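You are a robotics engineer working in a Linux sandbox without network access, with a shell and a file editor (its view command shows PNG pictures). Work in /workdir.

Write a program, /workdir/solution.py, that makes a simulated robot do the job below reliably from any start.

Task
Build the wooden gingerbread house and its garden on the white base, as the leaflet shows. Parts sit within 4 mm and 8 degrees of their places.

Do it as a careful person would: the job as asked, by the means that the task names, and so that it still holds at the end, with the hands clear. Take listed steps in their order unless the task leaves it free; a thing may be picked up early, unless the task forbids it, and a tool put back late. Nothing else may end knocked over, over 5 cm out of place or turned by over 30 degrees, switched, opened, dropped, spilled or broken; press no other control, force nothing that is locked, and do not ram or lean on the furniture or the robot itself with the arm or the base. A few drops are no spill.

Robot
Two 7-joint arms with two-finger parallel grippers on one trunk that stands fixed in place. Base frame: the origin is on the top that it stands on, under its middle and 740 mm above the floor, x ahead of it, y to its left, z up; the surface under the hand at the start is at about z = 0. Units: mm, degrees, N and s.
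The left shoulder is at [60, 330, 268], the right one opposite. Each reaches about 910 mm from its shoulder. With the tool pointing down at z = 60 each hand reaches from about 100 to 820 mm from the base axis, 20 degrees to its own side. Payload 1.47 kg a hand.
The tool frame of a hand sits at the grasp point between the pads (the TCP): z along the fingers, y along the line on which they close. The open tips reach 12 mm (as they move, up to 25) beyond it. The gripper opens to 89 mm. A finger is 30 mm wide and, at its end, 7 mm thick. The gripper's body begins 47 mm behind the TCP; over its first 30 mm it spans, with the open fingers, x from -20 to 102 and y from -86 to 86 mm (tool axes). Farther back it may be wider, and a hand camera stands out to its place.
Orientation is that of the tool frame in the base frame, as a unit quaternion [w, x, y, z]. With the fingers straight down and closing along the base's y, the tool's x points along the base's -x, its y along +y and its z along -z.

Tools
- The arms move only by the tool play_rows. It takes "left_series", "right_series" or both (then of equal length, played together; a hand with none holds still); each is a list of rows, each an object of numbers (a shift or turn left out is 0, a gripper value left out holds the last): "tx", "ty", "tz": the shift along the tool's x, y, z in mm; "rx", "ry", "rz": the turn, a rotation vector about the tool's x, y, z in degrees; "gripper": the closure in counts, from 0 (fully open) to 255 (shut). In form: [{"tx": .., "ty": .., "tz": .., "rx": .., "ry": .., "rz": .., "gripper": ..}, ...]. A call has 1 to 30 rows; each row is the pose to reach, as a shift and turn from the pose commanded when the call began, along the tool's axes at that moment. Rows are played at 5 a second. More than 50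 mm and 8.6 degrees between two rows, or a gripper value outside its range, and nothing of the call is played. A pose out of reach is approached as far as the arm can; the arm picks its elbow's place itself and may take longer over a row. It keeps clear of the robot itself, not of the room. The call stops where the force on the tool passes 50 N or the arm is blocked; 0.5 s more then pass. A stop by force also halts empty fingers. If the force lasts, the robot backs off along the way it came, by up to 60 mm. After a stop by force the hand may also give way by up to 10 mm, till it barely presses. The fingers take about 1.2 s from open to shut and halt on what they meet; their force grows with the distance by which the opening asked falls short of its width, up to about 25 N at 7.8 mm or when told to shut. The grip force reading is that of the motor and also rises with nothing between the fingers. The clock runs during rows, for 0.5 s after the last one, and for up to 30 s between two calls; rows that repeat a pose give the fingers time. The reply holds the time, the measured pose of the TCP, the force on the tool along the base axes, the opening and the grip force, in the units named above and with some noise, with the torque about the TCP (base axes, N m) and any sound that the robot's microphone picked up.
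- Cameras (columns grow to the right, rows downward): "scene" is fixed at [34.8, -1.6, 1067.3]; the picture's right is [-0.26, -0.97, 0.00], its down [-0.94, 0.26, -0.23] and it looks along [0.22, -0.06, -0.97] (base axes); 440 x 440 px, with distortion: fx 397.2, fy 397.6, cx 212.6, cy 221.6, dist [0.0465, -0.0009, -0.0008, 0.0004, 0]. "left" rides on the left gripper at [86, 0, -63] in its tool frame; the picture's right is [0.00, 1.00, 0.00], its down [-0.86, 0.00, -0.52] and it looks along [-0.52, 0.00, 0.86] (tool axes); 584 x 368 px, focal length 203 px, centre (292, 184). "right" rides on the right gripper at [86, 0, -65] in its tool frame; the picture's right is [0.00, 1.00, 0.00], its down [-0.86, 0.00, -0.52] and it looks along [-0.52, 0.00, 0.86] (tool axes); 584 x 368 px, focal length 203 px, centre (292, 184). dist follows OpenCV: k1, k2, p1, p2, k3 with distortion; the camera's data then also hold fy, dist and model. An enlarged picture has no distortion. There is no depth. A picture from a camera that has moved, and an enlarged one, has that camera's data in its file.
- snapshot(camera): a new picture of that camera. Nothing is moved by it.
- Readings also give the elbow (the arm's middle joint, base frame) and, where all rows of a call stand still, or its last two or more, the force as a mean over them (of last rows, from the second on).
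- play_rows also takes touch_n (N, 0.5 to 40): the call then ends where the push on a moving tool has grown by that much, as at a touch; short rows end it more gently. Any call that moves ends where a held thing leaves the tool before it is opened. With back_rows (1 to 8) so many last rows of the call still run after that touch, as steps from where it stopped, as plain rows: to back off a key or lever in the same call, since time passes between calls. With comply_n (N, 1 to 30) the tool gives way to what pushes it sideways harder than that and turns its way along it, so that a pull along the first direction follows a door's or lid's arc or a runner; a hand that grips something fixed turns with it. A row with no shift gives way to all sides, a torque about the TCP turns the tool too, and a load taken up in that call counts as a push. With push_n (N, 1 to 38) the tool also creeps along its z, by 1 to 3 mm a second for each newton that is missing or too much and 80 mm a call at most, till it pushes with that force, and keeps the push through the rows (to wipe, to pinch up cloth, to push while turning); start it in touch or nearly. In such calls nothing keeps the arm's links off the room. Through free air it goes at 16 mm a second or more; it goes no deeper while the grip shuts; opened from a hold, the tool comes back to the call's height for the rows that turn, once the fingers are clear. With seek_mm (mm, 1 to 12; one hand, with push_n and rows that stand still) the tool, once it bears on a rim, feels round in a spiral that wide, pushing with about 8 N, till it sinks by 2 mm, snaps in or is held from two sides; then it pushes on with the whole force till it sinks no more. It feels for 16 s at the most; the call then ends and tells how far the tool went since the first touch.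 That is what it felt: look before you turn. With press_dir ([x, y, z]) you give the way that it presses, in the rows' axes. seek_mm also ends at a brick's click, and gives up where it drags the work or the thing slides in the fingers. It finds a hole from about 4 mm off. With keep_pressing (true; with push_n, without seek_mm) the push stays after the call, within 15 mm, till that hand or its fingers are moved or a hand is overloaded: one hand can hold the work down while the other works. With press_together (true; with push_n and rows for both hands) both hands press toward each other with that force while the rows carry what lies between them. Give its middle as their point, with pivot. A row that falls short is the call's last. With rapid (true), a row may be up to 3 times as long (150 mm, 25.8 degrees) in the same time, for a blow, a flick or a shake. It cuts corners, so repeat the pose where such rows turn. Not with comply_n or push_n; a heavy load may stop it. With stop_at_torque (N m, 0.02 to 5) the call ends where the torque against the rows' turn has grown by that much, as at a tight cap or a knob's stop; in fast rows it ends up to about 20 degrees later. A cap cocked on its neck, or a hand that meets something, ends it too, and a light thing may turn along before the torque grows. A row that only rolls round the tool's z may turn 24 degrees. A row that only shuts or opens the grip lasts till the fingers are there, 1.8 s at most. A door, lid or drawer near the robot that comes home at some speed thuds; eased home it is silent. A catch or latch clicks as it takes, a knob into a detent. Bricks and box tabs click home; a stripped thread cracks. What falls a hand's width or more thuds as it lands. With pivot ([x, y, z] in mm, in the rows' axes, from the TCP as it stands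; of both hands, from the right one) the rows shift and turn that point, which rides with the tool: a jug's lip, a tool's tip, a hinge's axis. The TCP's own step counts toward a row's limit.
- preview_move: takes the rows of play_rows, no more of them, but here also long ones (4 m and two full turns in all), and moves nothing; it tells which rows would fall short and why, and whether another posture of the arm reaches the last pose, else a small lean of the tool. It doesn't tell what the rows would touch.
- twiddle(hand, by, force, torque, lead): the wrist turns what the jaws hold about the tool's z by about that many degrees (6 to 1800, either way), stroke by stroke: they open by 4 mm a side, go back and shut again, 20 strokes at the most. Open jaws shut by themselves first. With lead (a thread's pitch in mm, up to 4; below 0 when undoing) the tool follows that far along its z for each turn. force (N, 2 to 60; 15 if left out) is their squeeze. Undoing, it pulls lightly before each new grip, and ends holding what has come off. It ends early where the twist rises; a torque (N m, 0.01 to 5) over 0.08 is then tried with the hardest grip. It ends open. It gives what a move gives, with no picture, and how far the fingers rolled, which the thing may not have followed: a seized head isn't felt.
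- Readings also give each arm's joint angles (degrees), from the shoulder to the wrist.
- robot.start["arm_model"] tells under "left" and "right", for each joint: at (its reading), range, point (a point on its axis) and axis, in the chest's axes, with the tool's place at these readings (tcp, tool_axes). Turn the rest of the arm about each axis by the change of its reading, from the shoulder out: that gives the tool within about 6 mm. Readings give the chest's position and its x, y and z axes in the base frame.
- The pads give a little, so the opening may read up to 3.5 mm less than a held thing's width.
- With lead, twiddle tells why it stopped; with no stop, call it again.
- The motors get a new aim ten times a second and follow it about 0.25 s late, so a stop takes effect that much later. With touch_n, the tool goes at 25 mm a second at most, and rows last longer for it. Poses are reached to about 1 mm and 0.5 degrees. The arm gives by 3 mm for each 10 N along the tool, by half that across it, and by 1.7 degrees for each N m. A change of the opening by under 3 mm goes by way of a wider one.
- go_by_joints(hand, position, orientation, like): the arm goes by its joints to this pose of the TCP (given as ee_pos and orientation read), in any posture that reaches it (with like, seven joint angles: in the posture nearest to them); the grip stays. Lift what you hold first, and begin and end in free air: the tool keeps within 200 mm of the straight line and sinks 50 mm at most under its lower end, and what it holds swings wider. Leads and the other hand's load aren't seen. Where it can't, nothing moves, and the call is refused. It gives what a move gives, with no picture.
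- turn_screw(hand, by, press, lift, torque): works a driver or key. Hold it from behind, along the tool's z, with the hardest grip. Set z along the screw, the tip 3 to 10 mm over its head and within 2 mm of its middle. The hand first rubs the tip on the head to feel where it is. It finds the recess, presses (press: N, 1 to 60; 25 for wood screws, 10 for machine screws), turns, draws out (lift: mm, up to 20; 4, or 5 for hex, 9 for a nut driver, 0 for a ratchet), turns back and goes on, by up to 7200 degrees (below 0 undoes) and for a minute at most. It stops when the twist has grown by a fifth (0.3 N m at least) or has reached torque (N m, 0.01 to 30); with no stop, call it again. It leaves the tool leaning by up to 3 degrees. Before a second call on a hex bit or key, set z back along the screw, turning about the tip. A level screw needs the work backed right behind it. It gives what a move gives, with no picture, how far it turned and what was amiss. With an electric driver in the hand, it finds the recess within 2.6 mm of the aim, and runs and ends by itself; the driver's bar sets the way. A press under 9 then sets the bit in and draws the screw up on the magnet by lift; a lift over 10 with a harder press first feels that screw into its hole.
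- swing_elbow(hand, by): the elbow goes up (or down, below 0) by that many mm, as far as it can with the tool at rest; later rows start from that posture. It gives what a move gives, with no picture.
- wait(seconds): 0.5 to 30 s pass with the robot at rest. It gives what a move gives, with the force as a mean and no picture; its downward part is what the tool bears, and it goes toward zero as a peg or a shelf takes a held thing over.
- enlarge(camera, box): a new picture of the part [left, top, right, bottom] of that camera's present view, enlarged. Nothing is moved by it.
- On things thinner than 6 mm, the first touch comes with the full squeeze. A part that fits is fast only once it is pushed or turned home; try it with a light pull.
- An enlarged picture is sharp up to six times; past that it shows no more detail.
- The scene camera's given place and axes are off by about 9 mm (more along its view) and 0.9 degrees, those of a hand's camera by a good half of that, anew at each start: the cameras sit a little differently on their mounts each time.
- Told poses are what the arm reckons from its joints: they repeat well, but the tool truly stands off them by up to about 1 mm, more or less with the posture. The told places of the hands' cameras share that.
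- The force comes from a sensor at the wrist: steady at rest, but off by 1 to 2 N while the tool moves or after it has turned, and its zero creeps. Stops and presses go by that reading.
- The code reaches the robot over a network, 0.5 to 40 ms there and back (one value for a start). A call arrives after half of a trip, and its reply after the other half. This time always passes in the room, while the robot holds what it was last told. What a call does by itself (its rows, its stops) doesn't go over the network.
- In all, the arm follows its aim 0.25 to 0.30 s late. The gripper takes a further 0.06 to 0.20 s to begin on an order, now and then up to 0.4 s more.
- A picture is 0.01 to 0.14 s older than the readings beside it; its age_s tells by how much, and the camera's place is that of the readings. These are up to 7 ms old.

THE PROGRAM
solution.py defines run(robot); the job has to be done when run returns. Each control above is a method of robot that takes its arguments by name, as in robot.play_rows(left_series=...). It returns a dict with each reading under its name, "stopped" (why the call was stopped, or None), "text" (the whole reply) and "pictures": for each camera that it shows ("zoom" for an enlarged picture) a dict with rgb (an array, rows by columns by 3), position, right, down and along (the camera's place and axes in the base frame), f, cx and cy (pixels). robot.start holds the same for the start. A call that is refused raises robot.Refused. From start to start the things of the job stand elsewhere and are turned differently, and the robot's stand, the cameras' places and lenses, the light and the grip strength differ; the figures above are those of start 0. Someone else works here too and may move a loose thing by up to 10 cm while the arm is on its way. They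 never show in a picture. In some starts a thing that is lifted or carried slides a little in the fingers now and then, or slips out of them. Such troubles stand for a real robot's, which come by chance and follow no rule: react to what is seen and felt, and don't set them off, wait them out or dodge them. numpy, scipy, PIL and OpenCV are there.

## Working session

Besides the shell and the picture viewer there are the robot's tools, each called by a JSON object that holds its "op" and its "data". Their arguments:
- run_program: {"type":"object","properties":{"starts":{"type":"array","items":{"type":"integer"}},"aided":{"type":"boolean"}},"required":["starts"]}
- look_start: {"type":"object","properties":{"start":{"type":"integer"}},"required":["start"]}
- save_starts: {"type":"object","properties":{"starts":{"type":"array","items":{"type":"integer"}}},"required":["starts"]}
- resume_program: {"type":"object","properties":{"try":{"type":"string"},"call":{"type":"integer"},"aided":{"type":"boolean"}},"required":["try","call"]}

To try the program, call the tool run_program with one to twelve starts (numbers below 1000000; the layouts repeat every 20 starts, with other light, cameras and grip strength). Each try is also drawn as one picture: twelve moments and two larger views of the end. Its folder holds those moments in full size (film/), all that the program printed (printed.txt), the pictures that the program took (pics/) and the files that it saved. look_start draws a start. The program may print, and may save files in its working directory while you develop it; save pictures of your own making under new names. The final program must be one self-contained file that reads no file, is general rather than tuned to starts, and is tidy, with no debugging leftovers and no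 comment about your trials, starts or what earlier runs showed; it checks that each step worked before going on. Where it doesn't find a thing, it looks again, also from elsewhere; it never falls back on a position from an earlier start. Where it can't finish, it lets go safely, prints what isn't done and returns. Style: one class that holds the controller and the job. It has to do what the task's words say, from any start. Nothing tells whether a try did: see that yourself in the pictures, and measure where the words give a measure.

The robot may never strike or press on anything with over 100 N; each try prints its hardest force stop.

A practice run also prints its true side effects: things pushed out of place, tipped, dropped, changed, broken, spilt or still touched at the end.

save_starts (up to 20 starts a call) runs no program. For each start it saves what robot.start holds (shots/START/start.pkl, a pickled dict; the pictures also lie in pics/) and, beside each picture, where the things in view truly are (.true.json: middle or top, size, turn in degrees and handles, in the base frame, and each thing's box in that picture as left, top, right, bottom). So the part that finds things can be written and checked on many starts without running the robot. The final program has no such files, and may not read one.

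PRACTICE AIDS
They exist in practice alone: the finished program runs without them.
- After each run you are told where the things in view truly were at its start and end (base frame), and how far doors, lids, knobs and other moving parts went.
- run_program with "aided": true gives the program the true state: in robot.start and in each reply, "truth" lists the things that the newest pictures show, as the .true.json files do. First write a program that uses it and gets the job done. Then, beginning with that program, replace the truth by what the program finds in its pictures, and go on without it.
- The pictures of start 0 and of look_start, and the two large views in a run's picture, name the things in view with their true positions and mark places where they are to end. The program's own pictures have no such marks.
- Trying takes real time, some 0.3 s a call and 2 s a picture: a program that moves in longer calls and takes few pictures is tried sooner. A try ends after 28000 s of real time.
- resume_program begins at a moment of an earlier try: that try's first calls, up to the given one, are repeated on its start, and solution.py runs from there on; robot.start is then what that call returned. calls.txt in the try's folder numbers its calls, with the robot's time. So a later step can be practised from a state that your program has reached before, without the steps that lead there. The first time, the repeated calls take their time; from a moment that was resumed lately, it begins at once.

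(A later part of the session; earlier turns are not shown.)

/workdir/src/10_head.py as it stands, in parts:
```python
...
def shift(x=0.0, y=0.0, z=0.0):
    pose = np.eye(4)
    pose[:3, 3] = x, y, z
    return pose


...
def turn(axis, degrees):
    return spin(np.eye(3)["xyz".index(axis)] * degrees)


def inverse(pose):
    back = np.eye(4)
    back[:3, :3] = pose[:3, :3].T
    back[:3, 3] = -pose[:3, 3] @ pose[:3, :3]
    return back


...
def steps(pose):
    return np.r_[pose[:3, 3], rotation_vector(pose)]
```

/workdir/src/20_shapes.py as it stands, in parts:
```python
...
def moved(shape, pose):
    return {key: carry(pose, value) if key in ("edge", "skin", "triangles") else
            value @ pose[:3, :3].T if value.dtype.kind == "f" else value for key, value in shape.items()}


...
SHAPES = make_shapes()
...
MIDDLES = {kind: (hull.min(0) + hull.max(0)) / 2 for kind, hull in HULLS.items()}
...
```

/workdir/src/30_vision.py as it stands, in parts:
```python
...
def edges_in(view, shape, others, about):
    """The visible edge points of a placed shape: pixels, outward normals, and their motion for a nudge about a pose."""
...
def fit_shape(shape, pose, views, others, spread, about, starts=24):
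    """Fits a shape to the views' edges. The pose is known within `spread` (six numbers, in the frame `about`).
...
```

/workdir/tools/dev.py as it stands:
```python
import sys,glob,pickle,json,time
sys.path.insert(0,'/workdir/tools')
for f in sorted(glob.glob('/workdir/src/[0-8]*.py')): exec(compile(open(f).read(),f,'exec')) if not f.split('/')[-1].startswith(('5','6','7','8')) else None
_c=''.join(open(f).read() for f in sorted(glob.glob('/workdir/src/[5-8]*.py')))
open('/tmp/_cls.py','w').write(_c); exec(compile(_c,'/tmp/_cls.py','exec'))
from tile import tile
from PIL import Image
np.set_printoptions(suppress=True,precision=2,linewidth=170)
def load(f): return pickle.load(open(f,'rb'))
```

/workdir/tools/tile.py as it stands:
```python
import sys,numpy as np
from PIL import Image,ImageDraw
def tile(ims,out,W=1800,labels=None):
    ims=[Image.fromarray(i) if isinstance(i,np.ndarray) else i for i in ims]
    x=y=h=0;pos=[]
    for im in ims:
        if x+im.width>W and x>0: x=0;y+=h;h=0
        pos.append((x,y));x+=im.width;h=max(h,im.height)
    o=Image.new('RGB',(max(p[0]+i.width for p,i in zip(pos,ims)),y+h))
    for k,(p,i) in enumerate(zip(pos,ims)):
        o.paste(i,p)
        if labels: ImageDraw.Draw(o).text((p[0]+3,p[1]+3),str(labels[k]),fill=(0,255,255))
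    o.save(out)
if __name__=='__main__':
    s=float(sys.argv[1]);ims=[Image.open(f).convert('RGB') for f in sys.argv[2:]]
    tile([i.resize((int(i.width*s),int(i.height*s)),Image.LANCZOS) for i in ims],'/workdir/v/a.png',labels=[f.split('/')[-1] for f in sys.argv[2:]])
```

{"op": "run_program", "data": {"starts": [10,11,12,13,15,16,17,18,19], "aided": true}}

```text
start 10: the program ran to its end; ended at 19 s after 21 calls; force stops 0; side effects: none; picture: runs/010_start10/film.png
truly, at the start (base frame, mm): snow base middle [207.0, -47.0, 11.0], turned 3.0 degrees; side wall middle [325.0, 258.0, 54.0], turned -89.0 degrees; side wall middle [257.0, 257.0, 54.0], turned -89.0 degrees; gable wall middle [461.0, 261.0, 72.0], turned -89.0 degrees; gable wall middle [393.0, 260.0, 72.0], turned -89.0 degrees; roof panel middle [285.0, -292.0, 33.0], turned -90.0 degrees; roof panel middle [440.0, -124.0, 13.0], turned -62.0 degrees; icing ridge middle [490.0, -376.0, 23.0], turned 0.0 degrees; chimney middle [325.0, -521.0, 11.0], turned -10.0 degrees; toy door middle [260.0, 120.0, 42.0], turned -89.0 degrees; tree base middle [396.0, 123.0, 43.0], turned -89.0 degrees; tree top middle [464.0, 124.0, 51.0], turned -89.0 degrees; cookie figure middle [328.0, 122.0, 50.0], turned -89.0 degrees; candy post middle [291.0, -423.0, 40.0], turned 149.0 degrees; candy post middle [167.0, -279.0, 30.0], turned 148.0 degrees; gingerbread house leaflet middle [630.0, -70.0, 133.0], turned -90.0 degrees
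truly, at the end (base frame, mm): snow base middle [207.0, -47.0, 11.0], turned 3.0 degrees; side wall middle [325.0, 258.0, 54.0], turned -89.0 degrees; side wall middle [257.0, 257.0, 54.0], turned -89.0 degrees; gable wall middle [461.0, 261.0, 72.0], turned -89.0 degrees; gable wall middle [393.0, 260.0, 72.0], turned -89.0 degrees; roof panel middle [285.0, -292.0, 33.0], turned -90.0 degrees; roof panel middle [440.0, -124.0, 13.0], turned -62.0 degrees; icing ridge middle [490.0, -376.0, 23.0], turned 0.0 degrees; chimney middle [325.0, -521.0, 11.0], turned -10.0 degrees; toy door middle [260.0, 120.0, 42.0], turned -89.0 degrees; tree base middle [396.0, 123.0, 43.0], turned -89.0 degrees; tree top middle [464.0, 124.0, 51.0], turned -89.0 degrees; cookie figure middle [328.0, 122.0, 50.0], turned -89.0 degrees; candy post middle [291.0, -423.0, 40.0], turned 149.0 degrees; candy post middle [167.0, -279.0, 30.0], turned 148.0 degrees; wall board middle [360.0, 207.0, 11.0], turned -89.0 degrees
right [-13. -25.   1. 119.   0.  86. -12.] [-11. -25.  -0. 120.  -0.  86. -12.]
right [ 28. -14.   4. 110.   1.  84.  32.] [ 29. -14.   4. 110.   1.  84.  32.]
right [ 64. -26.   0. 142.   0.  65. -26.] [ 62. -26.   2. 142.   1.  65. -27.]
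left [  0. -26.   0. 120.   0.  86.   0.] [ -2. -26.   1. 120.   1.  86.  -1.]
left [ 35.  -6.   5. 102.   1.  84.  40.] [ 34.  -6.   7. 101.   0.  84.  40.]

start 11: the program ran to its end; ended at 23 s after 22 calls; force stops 0; side effects: none; picture: runs/010_start11/film.png
truly, at the start (base frame, mm): snow base middle [328.0, 39.0, 11.0], turned -91.0 degrees; side wall middle [330.0, 368.0, 54.0], turned -90.0 degrees; side wall middle [262.0, 367.0, 54.0], turned -90.0 degrees; gable wall middle [466.0, 369.0, 72.0], turned -90.0 degrees; gable wall middle [398.0, 368.0, 72.0], turned -90.0 degrees; roof panel middle [285.0, -192.0, 33.0], turned -90.0 degrees; roof panel middle [425.0, -192.0, 33.0], turned -90.0 degrees; icing ridge middle [411.0, -334.0, 29.0], turned -2.0 degrees; chimney middle [488.0, -314.0, 26.0], turned -173.0 degrees; toy door middle [263.0, 230.0, 42.0], turned -90.0 degrees; tree base middle [399.0, 231.0, 43.0], turned -90.0 degrees; tree top middle [467.0, 232.0, 51.0], turned -90.0 degrees; cookie figure middle [331.0, 231.0, 50.0], turned -90.0 degrees; candy post middle [207.0, -288.0, 30.0], turned -172.0 degrees; candy post middle [191.0, -121.0, 30.0], turned 19.0 degrees; gingerbread house leaflet middle [621.0, 16.0, 133.0], turned -89.0 degrees
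truly, at the end (base frame, mm): snow base middle [328.0, 39.0, 11.0], turned -91.0 degrees; side wall middle [330.0, 368.0, 54.0], turned -90.0 degrees; side wall middle [262.0, 367.0, 54.0], turned -90.0 degrees; gable wall middle [466.0, 369.0, 72.0], turned -90.0 degrees; gable wall middle [398.0, 368.0, 72.0], turned -90.0 degrees; roof panel middle [285.0, -192.0, 33.0], turned -90.0 degrees; roof panel middle [425.0, -192.0, 33.0], turned -90.0 degrees; icing ridge middle [411.0, -334.0, 29.0], turned -2.0 degrees; chimney middle [488.0, -314.0, 26.0], turned -173.0 degrees; toy door middle [263.0, 230.0, 42.0], turned -90.0 degrees; tree base middle [399.0, 231.0, 43.0], turned -90.0 degrees; tree top middle [467.0, 232.0, 51.0], turned -90.0 degrees; cookie figure middle [331.0, 231.0, 50.0], turned -90.0 degrees; candy post middle [207.0, -288.0, 30.0], turned -172.0 degrees; candy post middle [191.0, -121.0, 30.0], turned 19.0 degrees; roof board middle [355.0, -260.0, 11.0], turned -90.0 degrees
right [-13. -25.   1. 119.   0.  86. -12.] [-12. -25.   0. 120.   0.  86. -12.]
right [ 28. -14.   4. 110.   1.  84.  32.] [ 29. -14.   4. 110.   1.  84.  32.]
right [  5.   1.  50. 116.  -1.  64. -34.] [ 13.   1.  42. 116.  -0.  63. -34.]
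left [  0. -26.   0. 120.   0.  86.   0.] [ -0. -26.   0. 120.   0.  86.   0.]
left [ 35.  -6.   5. 102.   1.  84.  40.] [ 35.  -6.   5. 102.   1.  84.  40.]

start 12: the program ran to its end; ended at 21 s after 22 calls; force stops 0; side effects: none; picture: runs/010_start12/film.png
truly, at the start (base frame, mm): snow base middle [363.0, -63.0, 11.0], turned -92.0 degrees; side wall middle [321.0, 272.0, 54.0], turned -90.0 degrees; side wall middle [253.0, 272.0, 54.0], turned -90.0 degrees; gable wall middle [457.0, 272.0, 72.0], turned -90.0 degrees; gable wall middle [389.0, 272.0, 72.0], turned -90.0 degrees; roof panel middle [285.0, -292.0, 33.0], turned -90.0 degrees; roof panel middle [425.0, -292.0, 33.0], turned -90.0 degrees; icing ridge middle [168.0, -491.0, 23.0], turned -32.0 degrees; chimney middle [447.0, -521.0, 11.0], turned -3.0 degrees; toy door middle [253.0, 135.0, 42.0], turned -90.0 degrees; tree base middle [389.0, 135.0, 43.0], turned -90.0 degrees; tree top middle [457.0, 135.0, 51.0], turned -90.0 degrees; cookie figure middle [321.0, 135.0, 50.0], turned -90.0 degrees; candy post middle [203.0, -165.0, 30.0], turned 111.0 degrees; candy post middle [191.0, -389.0, 30.0], turned 60.0 degrees; wall board middle [355.0, 220.0, 11.0], turned -90.0 degrees
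truly, at the end (base frame, mm): snow base middle [363.0, -63.0, 11.0], turned -92.0 degrees; side wall middle [321.0, 272.0, 54.0], turned -90.0 degrees; side wall middle [253.0, 272.0, 54.0], turned -90.0 degrees; gable wall middle [457.0, 272.0, 72.0], turned -90.0 degrees; gable wall middle [389.0, 272.0, 72.0], turned -90.0 degrees; roof panel middle [285.0, -292.0, 33.0], turned -90.0 degrees; roof panel middle [425.0, -292.0, 33.0], turned -90.0 degrees; icing ridge middle [168.0, -491.0, 23.0], turned -32.0 degrees; chimney middle [447.0, -521.0, 11.0], turned -3.0 degrees; toy door middle [253.0, 135.0, 42.0], turned -90.0 degrees; tree base middle [389.0, 135.0, 43.0], turned -90.0 degrees; tree top middle [457.0, 135.0, 51.0], turned -90.0 degrees; cookie figure middle [321.0, 135.0, 50.0], turned -90.0 degrees; candy post middle [203.0, -165.0, 30.0], turned 111.0 degrees; candy post middle [191.0, -389.0, 30.0], turned 60.0 degrees; gingerbread house leaflet middle [624.0, -103.0, 133.0], turned -92.0 degrees
right [-13. -25.   1. 119.   0.  86. -12.] [-12. -25.   0. 120.   0.  86. -12.]
right [ 28. -14.   4. 110.   1.  84.  32.] [ 28. -14.   4. 110.   1.  84.  32.]
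right [ 47. -10.  -3. 127.  -1.  63. -46.] [ 44. -10.  -1. 127.  -0.  63. -46.]
left [  0. -26.   0. 120.   0.  86.   0.] [  0. -27.  -0. 121.   0.  86.   0.]
left [ 35.  -6.   5. 102.   1.  84.  40.] [ 35.  -6.   6. 102.   0.  84.  40.]

start 13: the program ran to its end; ended at 20 s after 21 calls; force stops 0; side effects: none; picture: runs/010_start13/film.png
truly, at the start (base frame, mm): snow base middle [273.0, -87.0, 11.0], turned -167.0 degrees; side wall middle [272.0, 247.0, 54.0], turned -88.0 degrees; side wall middle [204.0, 244.0, 54.0], turned -88.0 degrees; gable wall middle [408.0, 252.0, 72.0], turned -88.0 degrees; gable wall middle [340.0, 249.0, 72.0], turned -88.0 degrees; roof panel middle [235.0, -292.0, 33.0], turned -90.0 degrees; roof panel middle [375.0, -292.0, 33.0], turned -90.0 degrees; icing ridge middle [260.0, -525.0, 19.0], turned 83.0 degrees; chimney middle [144.0, -429.0, 16.0], turned -50.0 degrees; toy door middle [209.0, 107.0, 42.0], turned -88.0 degrees; tree base middle [344.0, 112.0, 43.0], turned -88.0 degrees; tree top middle [412.0, 115.0, 51.0], turned -88.0 degrees; cookie figure middle [276.0, 110.0, 50.0], turned -88.0 degrees; candy post middle [323.0, -455.0, 40.0], turned 107.0 degrees; candy post middle [150.0, -499.0, 30.0], turned 107.0 degrees; gingerbread house leaflet middle [578.0, -92.0, 133.0], turned -89.0 degrees
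truly, at the end (base frame, mm): snow base middle [273.0, -87.0, 11.0], turned -167.0 degrees; side wall middle [272.0, 247.0, 54.0], turned -88.0 degrees; side wall middle [204.0, 244.0, 54.0], turned -88.0 degrees; gable wall middle [408.0, 252.0, 72.0], turned -88.0 degrees; gable wall middle [340.0, 249.0, 72.0], turned -88.0 degrees; roof panel middle [235.0, -292.0, 33.0], turned -90.0 degrees; roof panel middle [375.0, -292.0, 33.0], turned -90.0 degrees; icing ridge middle [260.0, -525.0, 19.0], turned 83.0 degrees; chimney middle [144.0, -429.0, 16.0], turned -50.0 degrees; toy door middle [209.0, 107.0, 42.0], turned -88.0 degrees; tree base middle [344.0, 112.0, 43.0], turned -88.0 degrees; tree top middle [412.0, 115.0, 51.0], turned -88.0 degrees; cookie figure middle [276.0, 110.0, 50.0], turned -88.0 degrees; candy post middle [323.0, -455.0, 40.0], turned 107.0 degrees; candy post middle [150.0, -499.0, 30.0], turned 107.0 degrees; gingerbread house leaflet middle [578.0, -92.0, 133.0], turned -89.0 degrees
right [-13. -25.   1. 119.   0.  86. -12.] [-12. -25.   0. 119.   0.  86. -12.]
right [ 28. -14.   4. 110.   1.  84.  32.] [ 29. -14.   4. 110.   1.  84.  32.]
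right [ 48. -26.   2. 141.   1.  64. -40.] [ 49. -26.   2. 141.   1.  65. -40.]
left [ -6. -26.   4. 120.   2.  86.  -2.] [ -5. -26.   4. 120.   2.  86.  -2.]
left [ 35.  -6.   5. 102.   1.  84.  40.] [ 33.  -6.   7. 102.   1.  84.  40.]

start 15: the program ran to its end; ended at 22 s after 22 calls; force stops 0; side effects: none; picture: runs/010_start15/film.png
truly, at the start (base frame, mm): snow base middle [304.0, -69.0, 11.0], turned -16.0 degrees; side wall middle [269.0, 274.0, 54.0], turned -88.0 degrees; side wall middle [201.0, 271.0, 54.0], turned -88.0 degrees; gable wall middle [405.0, 279.0, 72.0], turned -88.0 degrees; gable wall middle [337.0, 277.0, 72.0], turned -88.0 degrees; roof panel middle [242.0, -310.0, 33.0], turned -89.0 degrees; roof panel middle [382.0, -306.0, 33.0], turned -89.0 degrees; icing ridge middle [354.0, -530.0, 23.0], turned 84.0 degrees; chimney middle [196.0, -498.0, 26.0], turned 48.0 degrees; toy door middle [207.0, 134.0, 42.0], turned -88.0 degrees; tree base middle [343.0, 140.0, 43.0], turned -88.0 degrees; tree top middle [410.0, 143.0, 51.0], turned -88.0 degrees; cookie figure middle [275.0, 137.0, 50.0], turned -88.0 degrees; candy post middle [113.0, -79.0, 30.0], turned 156.0 degrees; gingerbread house leaflet middle [580.0, -112.0, 133.0], turned -89.0 degrees; wall board middle [305.0, 223.0, 11.0], turned -88.0 degrees
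truly, at the end (base frame, mm): snow base middle [304.0, -69.0, 11.0], turned -16.0 degrees; side wall middle [269.0, 274.0, 54.0], turned -88.0 degrees; side wall middle [201.0, 271.0, 54.0], turned -88.0 degrees; gable wall middle [405.0, 279.0, 72.0], turned -88.0 degrees; gable wall middle [337.0, 277.0, 72.0], turned -88.0 degrees; roof panel middle [242.0, -310.0, 33.0], turned -89.0 degrees; roof panel middle [382.0, -306.0, 33.0], turned -89.0 degrees; icing ridge middle [354.0, -530.0, 23.0], turned 84.0 degrees; chimney middle [196.0, -498.0, 26.0], turned 48.0 degrees; toy door middle [207.0, 134.0, 42.0], turned -88.0 degrees; tree base middle [343.0, 140.0, 43.0], turned -88.0 degrees; tree top middle [410.0, 143.0, 51.0], turned -88.0 degrees; cookie figure middle [275.0, 137.0, 50.0], turned -88.0 degrees; candy post middle [113.0, -79.0, 30.0], turned 156.0 degrees; candy post middle [123.0, -418.0, 30.0], turned 83.0 degrees; gingerbread house leaflet middle [580.0, -112.0, 133.0], turned -89.0 degrees
right [-13. -25.   1. 119.   0.  86. -12.] [-12. -25.   0. 120.   0.  86. -12.]
right [ 28. -14.   4. 110.   1.  84.  32.] [ 28. -14.   4. 110.   1.  84.  32.]
right [ 45. -19.   3. 136.   1.  63. -42.] [ 44. -19.   4. 136.   2.  63. -43.]
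left [  0. -26.   0. 120.   0.  86.   0.] [  0. -26.  -0. 121.   0.  86.   0.]
left [ 35.  -6.   5. 102.   1.  84.  40.] [ 35.  -6.   5. 102.   1.  84.  40.]

start 16: the program ran to its end; ended at 22 s after 22 calls; force stops 0; side effects: none; picture: runs/010_start16/film.png
truly, at the start (base frame, mm): snow base middle [266.0, 75.0, 11.0], turned -94.0 degrees; side wall middle [279.0, 416.0, 54.0], turned -94.0 degrees; side wall middle [211.0, 420.0, 54.0], turned -94.0 degrees; gable wall middle [415.0, 407.0, 72.0], turned -94.0 degrees; gable wall middle [347.0, 411.0, 72.0], turned -94.0 degrees; roof panel middle [106.0, -175.0, 18.0], turned -24.0 degrees; roof panel middle [375.0, -142.0, 33.0], turned -90.0 degrees; icing ridge middle [349.0, -235.0, 29.0], turned -90.0 degrees; chimney middle [328.0, -370.0, 11.0], turned -173.0 degrees; toy door middle [203.0, 283.0, 42.0], turned -94.0 degrees; tree base middle [338.0, 274.0, 43.0], turned -94.0 degrees; tree top middle [406.0, 270.0, 51.0], turned -94.0 degrees; cookie figure middle [271.0, 279.0, 50.0], turned -94.0 degrees; candy post middle [257.0, -187.0, 40.0], turned 74.0 degrees; candy post middle [254.0, -281.0, 40.0], turned 70.0 degrees; gingerbread house leaflet middle [580.0, 80.0, 133.0], turned -90.0 degrees
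truly, at the end (base frame, mm): snow base middle [266.0, 75.0, 11.0], turned -94.0 degrees; side wall middle [279.0, 416.0, 54.0], turned -94.0 degrees; side wall middle [211.0, 420.0, 54.0], turned -94.0 degrees; gable wall middle [415.0, 407.0, 72.0], turned -94.0 degrees; gable wall middle [347.0, 411.0, 72.0], turned -94.0 degrees; roof panel middle [106.0, -175.0, 18.0], turned -24.0 degrees; roof panel middle [375.0, -142.0, 33.0], turned -90.0 degrees; icing ridge middle [349.0, -235.0, 29.0], turned -90.0 degrees; chimney middle [328.0, -370.0, 11.0], turned -173.0 degrees; toy door middle [203.0, 283.0, 42.0], turned -94.0 degrees; tree base middle [338.0, 274.0, 43.0], turned -94.0 degrees; tree top middle [406.0, 270.0, 51.0], turned -94.0 degrees; cookie figure middle [271.0, 279.0, 50.0], turned -94.0 degrees; candy post middle [257.0, -187.0, 40.0], turned 74.0 degrees; candy post middle [254.0, -281.0, 40.0], turned 70.0 degrees; gingerbread house leaflet middle [580.0, 80.0, 133.0], turned -90.0 degrees
right [-13. -25.   1. 119.   0.  86. -12.] [-12. -25.   0. 120.   0.  86. -12.]
right [ 28. -14.   4. 110.   1.  84.  32.] [ 28. -14.   4. 110.   1.  84.  32.]
right [ 81.   1. -17. 116.   0.  63. -26.] [ 69.   0.  -5. 116.   0.  63. -26.]
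left [  0. -26.   0. 120.   0.  86.   0.] [ -1. -26.   1. 121.   0.  86.  -0.]
left [ 35.  -6.   5. 102.   1.  84.  40.] [ 34.  -6.   6. 102.   1.  84.  40.]

start 17: the program ran to its end; ended at 20 s after 22 calls; force stops 0; side effects: none; picture: runs/010_start17/film.png
truly, at the start (base frame, mm): snow base middle [308.0, -118.0, 11.0], turned -18.0 degrees; side wall middle [282.0, 221.0, 54.0], turned -90.0 degrees; side wall middle [214.0, 220.0, 54.0], turned -90.0 degrees; gable wall middle [418.0, 222.0, 72.0], turned -90.0 degrees; gable wall middle [350.0, 222.0, 72.0], turned -90.0 degrees; roof panel middle [248.0, -339.0, 33.0], turned -90.0 degrees; roof panel middle [388.0, -339.0, 33.0], turned -90.0 degrees; icing ridge middle [232.0, -587.0, 19.0], turned -101.0 degrees; chimney middle [303.0, -418.0, 26.0], turned 87.0 degrees; toy door middle [215.0, 83.0, 42.0], turned -90.0 degrees; tree base middle [351.0, 85.0, 43.0], turned -90.0 degrees; tree top middle [419.0, 85.0, 51.0], turned -90.0 degrees; cookie figure middle [283.0, 84.0, 50.0], turned -90.0 degrees; candy post middle [306.0, -468.0, 40.0], turned 53.0 degrees; gingerbread house leaflet middle [580.0, -120.0, 133.0], turned -90.0 degrees; wall board middle [316.0, 169.0, 11.0], turned -90.0 degrees
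truly, at the end (base frame, mm): snow base middle [308.0, -118.0, 11.0], turned -18.0 degrees; side wall middle [282.0, 221.0, 54.0], turned -90.0 degrees; side wall middle [214.0, 220.0, 54.0], turned -90.0 degrees; gable wall middle [418.0, 222.0, 72.0], turned -90.0 degrees; gable wall middle [350.0, 222.0, 72.0], turned -90.0 degrees; roof panel middle [248.0, -339.0, 33.0], turned -90.0 degrees; roof panel middle [388.0, -339.0, 33.0], turned -90.0 degrees; icing ridge middle [232.0, -587.0, 19.0], turned -101.0 degrees; chimney middle [303.0, -418.0, 26.0], turned 87.0 degrees; toy door middle [215.0, 83.0, 42.0], turned -90.0 degrees; tree base middle [351.0, 85.0, 43.0], turned -90.0 degrees; tree top middle [419.0, 85.0, 51.0], turned -90.0 degrees; cookie figure middle [283.0, 84.0, 50.0], turned -90.0 degrees; candy post middle [127.0, -547.0, 30.0], turned -95.0 degrees; candy post middle [306.0, -468.0, 40.0], turned 53.0 degrees; gingerbread house leaflet middle [580.0, -120.0, 133.0], turned -90.0 degrees
right [-13. -25.   1. 119.   0.  86. -12.] [-12. -25.   0. 119.   0.  86. -11.]
right [ 28. -14.   4. 110.   1.  84.  32.] [ 28. -14.   4. 110.   1.  84.  32.]
right [ 45. -26.  -2. 141.  -1.  64. -46.] [ 46. -26.  -2. 141.  -1.  64. -46.]
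left [ -6. -26.   4. 120.   2.  86.  -2.] [ -7. -27.   5. 120.   2.  86.  -3.]
left [ 35.  -6.   5. 102.   1.  84.  40.] [ 34.  -6.   6. 102.   1.  84.  40.]

start 18: the program ran to its end; ended at 23 s after 22 calls; force stops 0; side effects: none; picture: runs/010_start18/film.png
truly, at the start (base frame, mm): snow base middle [265.0, 15.0, 11.0], turned 174.0 degrees; side wall middle [323.0, 350.0, 54.0], turned -85.0 degrees; side wall middle [255.0, 343.0, 54.0], turned -85.0 degrees; gable wall middle [458.0, 362.0, 72.0], turned -85.0 degrees; gable wall middle [391.0, 356.0, 72.0], turned -85.0 degrees; roof panel middle [288.0, -194.0, 33.0], turned -89.0 degrees; roof panel middle [500.0, -339.0, 23.0], turned 158.0 degrees; icing ridge middle [314.0, -355.0, 29.0], turned -3.0 degrees; chimney middle [513.0, -236.0, 16.0], turned 176.0 degrees; toy door middle [268.0, 207.0, 42.0], turned -85.0 degrees; tree base middle [403.0, 220.0, 43.0], turned -85.0 degrees; tree top middle [471.0, 226.0, 51.0], turned -85.0 degrees; cookie figure middle [336.0, 213.0, 50.0], turned -85.0 degrees; candy post middle [378.0, -127.0, 15.0], turned -66.0 degrees; candy post middle [187.0, -335.0, 30.0], turned 19.0 degrees; gingerbread house leaflet middle [630.0, 30.0, 133.0], turned -90.0 degrees
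truly, at the end (base frame, mm): snow base middle [265.0, 15.0, 11.0], turned 174.0 degrees; side wall middle [323.0, 350.0, 54.0], turned -85.0 degrees; side wall middle [255.0, 343.0, 54.0], turned -85.0 degrees; gable wall middle [458.0, 362.0, 72.0], turned -85.0 degrees; gable wall middle [391.0, 356.0, 72.0], turned -85.0 degrees; roof panel middle [288.0, -194.0, 33.0], turned -89.0 degrees; roof panel middle [500.0, -339.0, 23.0], turned 158.0 degrees; icing ridge middle [314.0, -355.0, 29.0], turned -3.0 degrees; chimney middle [513.0, -236.0, 16.0], turned 176.0 degrees; toy door middle [268.0, 207.0, 42.0], turned -85.0 degrees; tree base middle [403.0, 220.0, 43.0], turned -85.0 degrees; tree top middle [471.0, 226.0, 51.0], turned -85.0 degrees; cookie figure middle [336.0, 213.0, 50.0], turned -85.0 degrees; candy post middle [378.0, -127.0, 15.0], turned -66.0 degrees; candy post middle [187.0, -335.0, 30.0], turned 19.0 degrees; roof board middle [359.0, -261.0, 11.0], turned -89.0 degrees
right [-13. -25.   1. 119.   0.  86. -12.] [-12. -25.   1. 120.   0.  86. -12.]
right [ 28. -14.   4. 110.   1.  84.  32.] [ 28. -14.   4. 110.   1.  84.  32.]
right [ 56. -10.   4. 127.   1.  63. -30.] [ 50. -10.  10. 127.   2.  63. -31.]
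left [  0. -26.   0. 120.   0.  86.   0.] [  2. -26.  -1. 121.  -1.  86.   1.]
left [ 35.  -6.   5. 102.   1.  84.  40.] [ 35.  -6.   5. 102.   0.  84.  40.]

start 19: the program ran to its end; ended at 21 s after 22 calls; force stops 0; side effects: none; picture: runs/010_start19/film.png
truly, at the start (base frame, mm): snow base middle [306.0, 21.0, 11.0], turned 5.0 degrees; side wall middle [308.0, 357.0, 54.0], turned -83.0 degrees; side wall middle [241.0, 349.0, 54.0], turned -83.0 degrees; gable wall middle [443.0, 375.0, 72.0], turned -83.0 degrees; gable wall middle [375.0, 366.0, 72.0], turned -83.0 degrees; roof panel middle [304.0, -182.0, 33.0], turned -91.0 degrees; roof panel middle [444.0, -186.0, 33.0], turned -91.0 degrees; icing ridge middle [495.0, -394.0, 27.0], turned 9.0 degrees; chimney middle [315.0, -372.0, 26.0], turned -77.0 degrees; toy door middle [258.0, 213.0, 42.0], turned -83.0 degrees; tree base middle [393.0, 230.0, 43.0], turned -83.0 degrees; tree top middle [460.0, 239.0, 51.0], turned -83.0 degrees; cookie figure middle [325.0, 222.0, 50.0], turned -83.0 degrees; candy post middle [434.0, -343.0, 40.0], turned 135.0 degrees; candy post middle [164.0, -216.0, 30.0], turned -129.0 degrees; wall board middle [348.0, 310.0, 11.0], turned -83.0 degrees
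truly, at the end (base frame, mm): snow base middle [306.0, 21.0, 11.0], turned 5.0 degrees; side wall middle [308.0, 357.0, 54.0], turned -83.0 degrees; side wall middle [241.0, 349.0, 54.0], turned -83.0 degrees; gable wall middle [443.0, 375.0, 72.0], turned -83.0 degrees; gable wall middle [375.0, 366.0, 72.0], turned -83.0 degrees; roof panel middle [304.0, -182.0, 33.0], turned -91.0 degrees; roof panel middle [444.0, -186.0, 33.0], turned -91.0 degrees; icing ridge middle [495.0, -394.0, 27.0], turned 9.0 degrees; chimney middle [315.0, -372.0, 26.0], turned -77.0 degrees; toy door middle [258.0, 213.0, 42.0], turned -83.0 degrees; tree base middle [393.0, 230.0, 43.0], turned -83.0 degrees; tree top middle [460.0, 239.0, 51.0], turned -83.0 degrees; cookie figure middle [325.0, 222.0, 50.0], turned -83.0 degrees; candy post middle [434.0, -343.0, 40.0], turned 135.0 degrees; candy post middle [164.0, -216.0, 30.0], turned -129.0 degrees; roof board middle [372.0, -252.0, 11.0], turned -91.0 degrees
right [-13. -25.   1. 119.   0.  86. -12.] [-10. -25.  -1. 119.  -0.  86. -11.]
right [ 28. -14.   4. 110.   1.  84.  32.] [ 28. -14.   4. 110.   1.  84.  32.]
right [ 50.  -5.   6. 122.   1.  63. -34.] [ 43.  -5.  13. 122.   1.  63. -35.]
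left [  0. -26.   0. 120.   0.  86.   0.] [  0. -26.   0. 120.   0.  86.   0.]
left [ 35.  -6.   5. 102.   1.  84.  40.] [ 33.  -6.   6. 102.   1.  84.  40.]
```

```bash
cd /workdir && mkdir -p data && for s in $(seq 0 19); do cp $(ls -d runs/0{08,09,10}_start$s 2>/dev/null)/data.pkl data/s$s.pkl; done; cat > /tmp/a.py <<'E'
exec(open('/workdir/tools/dev.py').read())
ims=[];lab=[]
for s in range(20):
    views,truth=load(f'data/s{s}.pkl')
    v=views[0]; ims.append(v['image'][:290,40:490]); lab.append(f"{s}")
tile(ims,'v/a.png',labels=lab)
E
python3 /tmp/a.py
```

```text
(no output)
```

View /workdir/v/a.png

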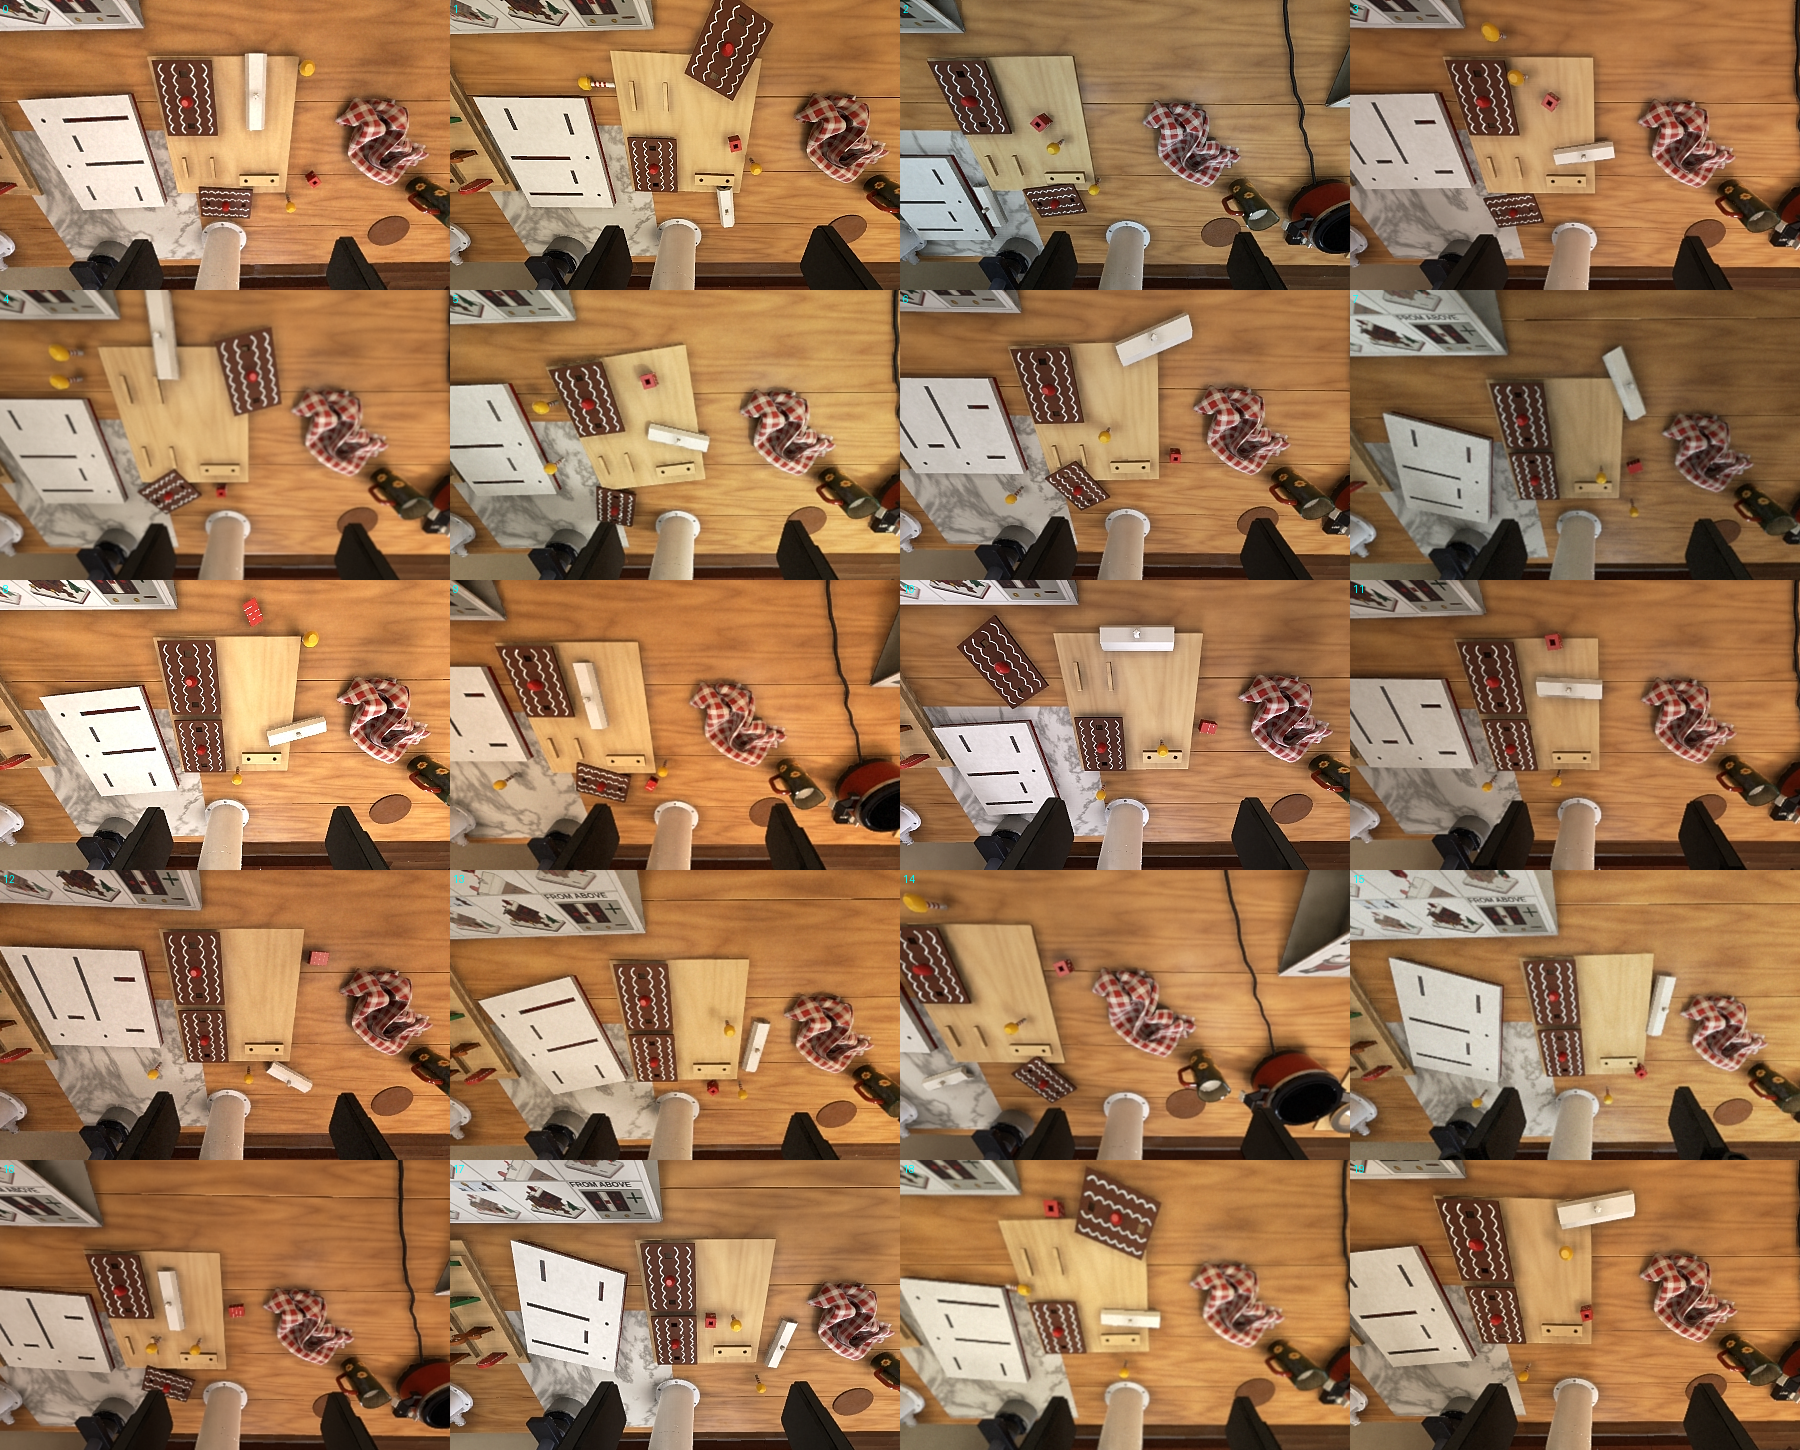

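```bash
cd /workdir && cat >> tools/dev.py <<'E'
KIND={'snow base':'base','toy door':'door','cookie figure':'figure','icing ridge':'ridge','wall board':'rack','roof board':'tray','gingerbread house leaflet':'leaflet'}
def kind_of(t): return KIND.get(t['name'],t['name'])
def true_pose(t):
    return shift(*t['centre'])@turn('z',t['yaw'])@shift(*-MIDDLES[kind_of(t)])
def mkview(d):
    v=SimpleNamespace(**d); v.raw=d['image']; v.image=cv2.GaussianBlur(np.asarray(d['image'],np.float32),(0,0),.7); return v
def survey(s):
    views,truth=load(f'/workdir/data/s{s}.pkl'); return [mkview(d) for d in views],truth
def overlay(v,placed,others=(),k=2,crop=True,pad=25,size=None,cols=((0,255,255),(255,0,255),(0,255,0))):
    es=[edges_in(v,p,list(others),np.eye(4)) for p in placed]
    allp=np.vstack([e.places for e in es]+[np.zeros((0,2))])
    if crop and len(allp):
        lo=np.maximum(allp.min(0)-pad,0).astype(int); hi=np.minimum(allp.max(0)+pad,v.size).astype(int)
    else: lo=np.array([0,0]); hi=v.size
    if size: k=size/max(hi-lo)
    raw=v.raw if hasattr(v,'raw') else np.clip(v.image,0,255).astype(np.uint8)
    im=cv2.resize(np.ascontiguousarray(raw[lo[1]:hi[1],lo[0]:hi[0]]),None,fx=k,fy=k,interpolation=cv2.INTER_CUBIC)
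    for i,e in enumerate(es):
        for p in e.places:
            q=((p-lo+.5)*k-.5)
            cv2.circle(im,tuple((q*16).round().astype(int).tolist()),10,cols[i%len(cols)],-1,cv2.LINE_AA,4)
    return im
E
cat > /tmp/a.py <<'E'
exec(open('/workdir/tools/dev.py').read())
views,truth=survey(3)
ims=[];lab=[]
for t in truth:
    k=kind_of(t); P=true_pose(t)
    oth=[moved(SHAPES[kind_of(u)],true_pose(u)) for u in truth if u is not t]
    best=max(views,key=lambda v:(lambda e:e.scale.sum())(edges_in(v,moved(SHAPES[k],P),[],P)))
    t0=time.time(); r=fit_shape(SHAPES[k],P,[best],oth,[6,6,3,1,1,3],P); dt=time.time()-t0
    print(k,best.tag,steps(inverse(P)@r.pose),'%.2f %.2f %.2f'%(r.score,r.outline,r.skin),r.points,'%.2fs'%dt)
    ims.append(overlay(best,[moved(SHAPES[k],r.pose)],oth,size=350,pad=8)); lab.append(k)
tile(ims,'v/a.png',labels=lab)
E
python3 /tmp/a.py
```

```text
base base [-0.43 -5.28  5.97  0.16 -0.39 -0.09] 0.77 0.77 0.96 539 0.06s
side wall left400 [ 2.67 -0.17 -3.56 -0.25 -0.22  0.04] 0.83 0.83 0.92 398 0.04s
side wall left400 [ 2.75 -0.3  -4.01 -0.12 -0.27 -0.16] 0.83 0.83 0.91 399 0.04s
gable wall left400 [ 1.34 -0.36 -1.4  -0.37  0.15 -0.01] 0.69 0.69 0.99 252 0.03s
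gable wall left400 [ 1.57 -0.48 -3.13 -0.54 -0.09 -0.07] 0.82 0.82 0.95 250 0.03s
roof panel left110 [-0.23 -2.11 -3.65  0.03 -0.53  0.39] 0.88 0.88 0.83 553 0.05s
roof panel right110 [-5.99 -2.15  2.15 -0.03  0.16 -0.54] 0.86 0.86 0.86 546 0.05s
ridge right110 [-4.05  4.58  1.65 -0.36  0.42 -0.6 ] 0.61 0.63 0.76 294 0.03s
chimney right400 [ 5.29 -5.26  0.31  0.02  0.06 -0.46] 0.48 0.65 0.45 149 0.03s
door left400 [ 1.13  2.84 -0.83  0.01 -0.03 -0.83] 0.34 0.60 0.21 127 0.02s
tree base left400 [ 0.35  1.21 -0.27  0.    0.05 -0.45] 0.20 0.41 0.11 165 0.03s
tree top left400 [ 0.2   0.46 -0.01 -0.    0.05  0.35] 0.33 0.49 0.37 126 0.02s
figure left400 [ 1.44  0.87 -0.89 -0.17 -0.19 -1.32] 0.71 0.71 0.95 147 0.03s
candy post right400 [-2.76  6.47  0.63  0.17  0.03 -0.01] 0.65 0.67 0.77 133 0.03s
candy post right110 [-3.67  2.21  0.2  -0.01 -0.07 -0.01] 0.41 0.54 0.48 130 0.03s
leaflet left110 [-2.87 -7.29  0.35  0.01  0.13 -1.03] 0.25 0.25 0.78 51 0.02s
rack left400 [ 3.17 -0.8  -3.73  0.08 -0.22 -0.18] 0.69 0.69 0.96 356 0.05s
```

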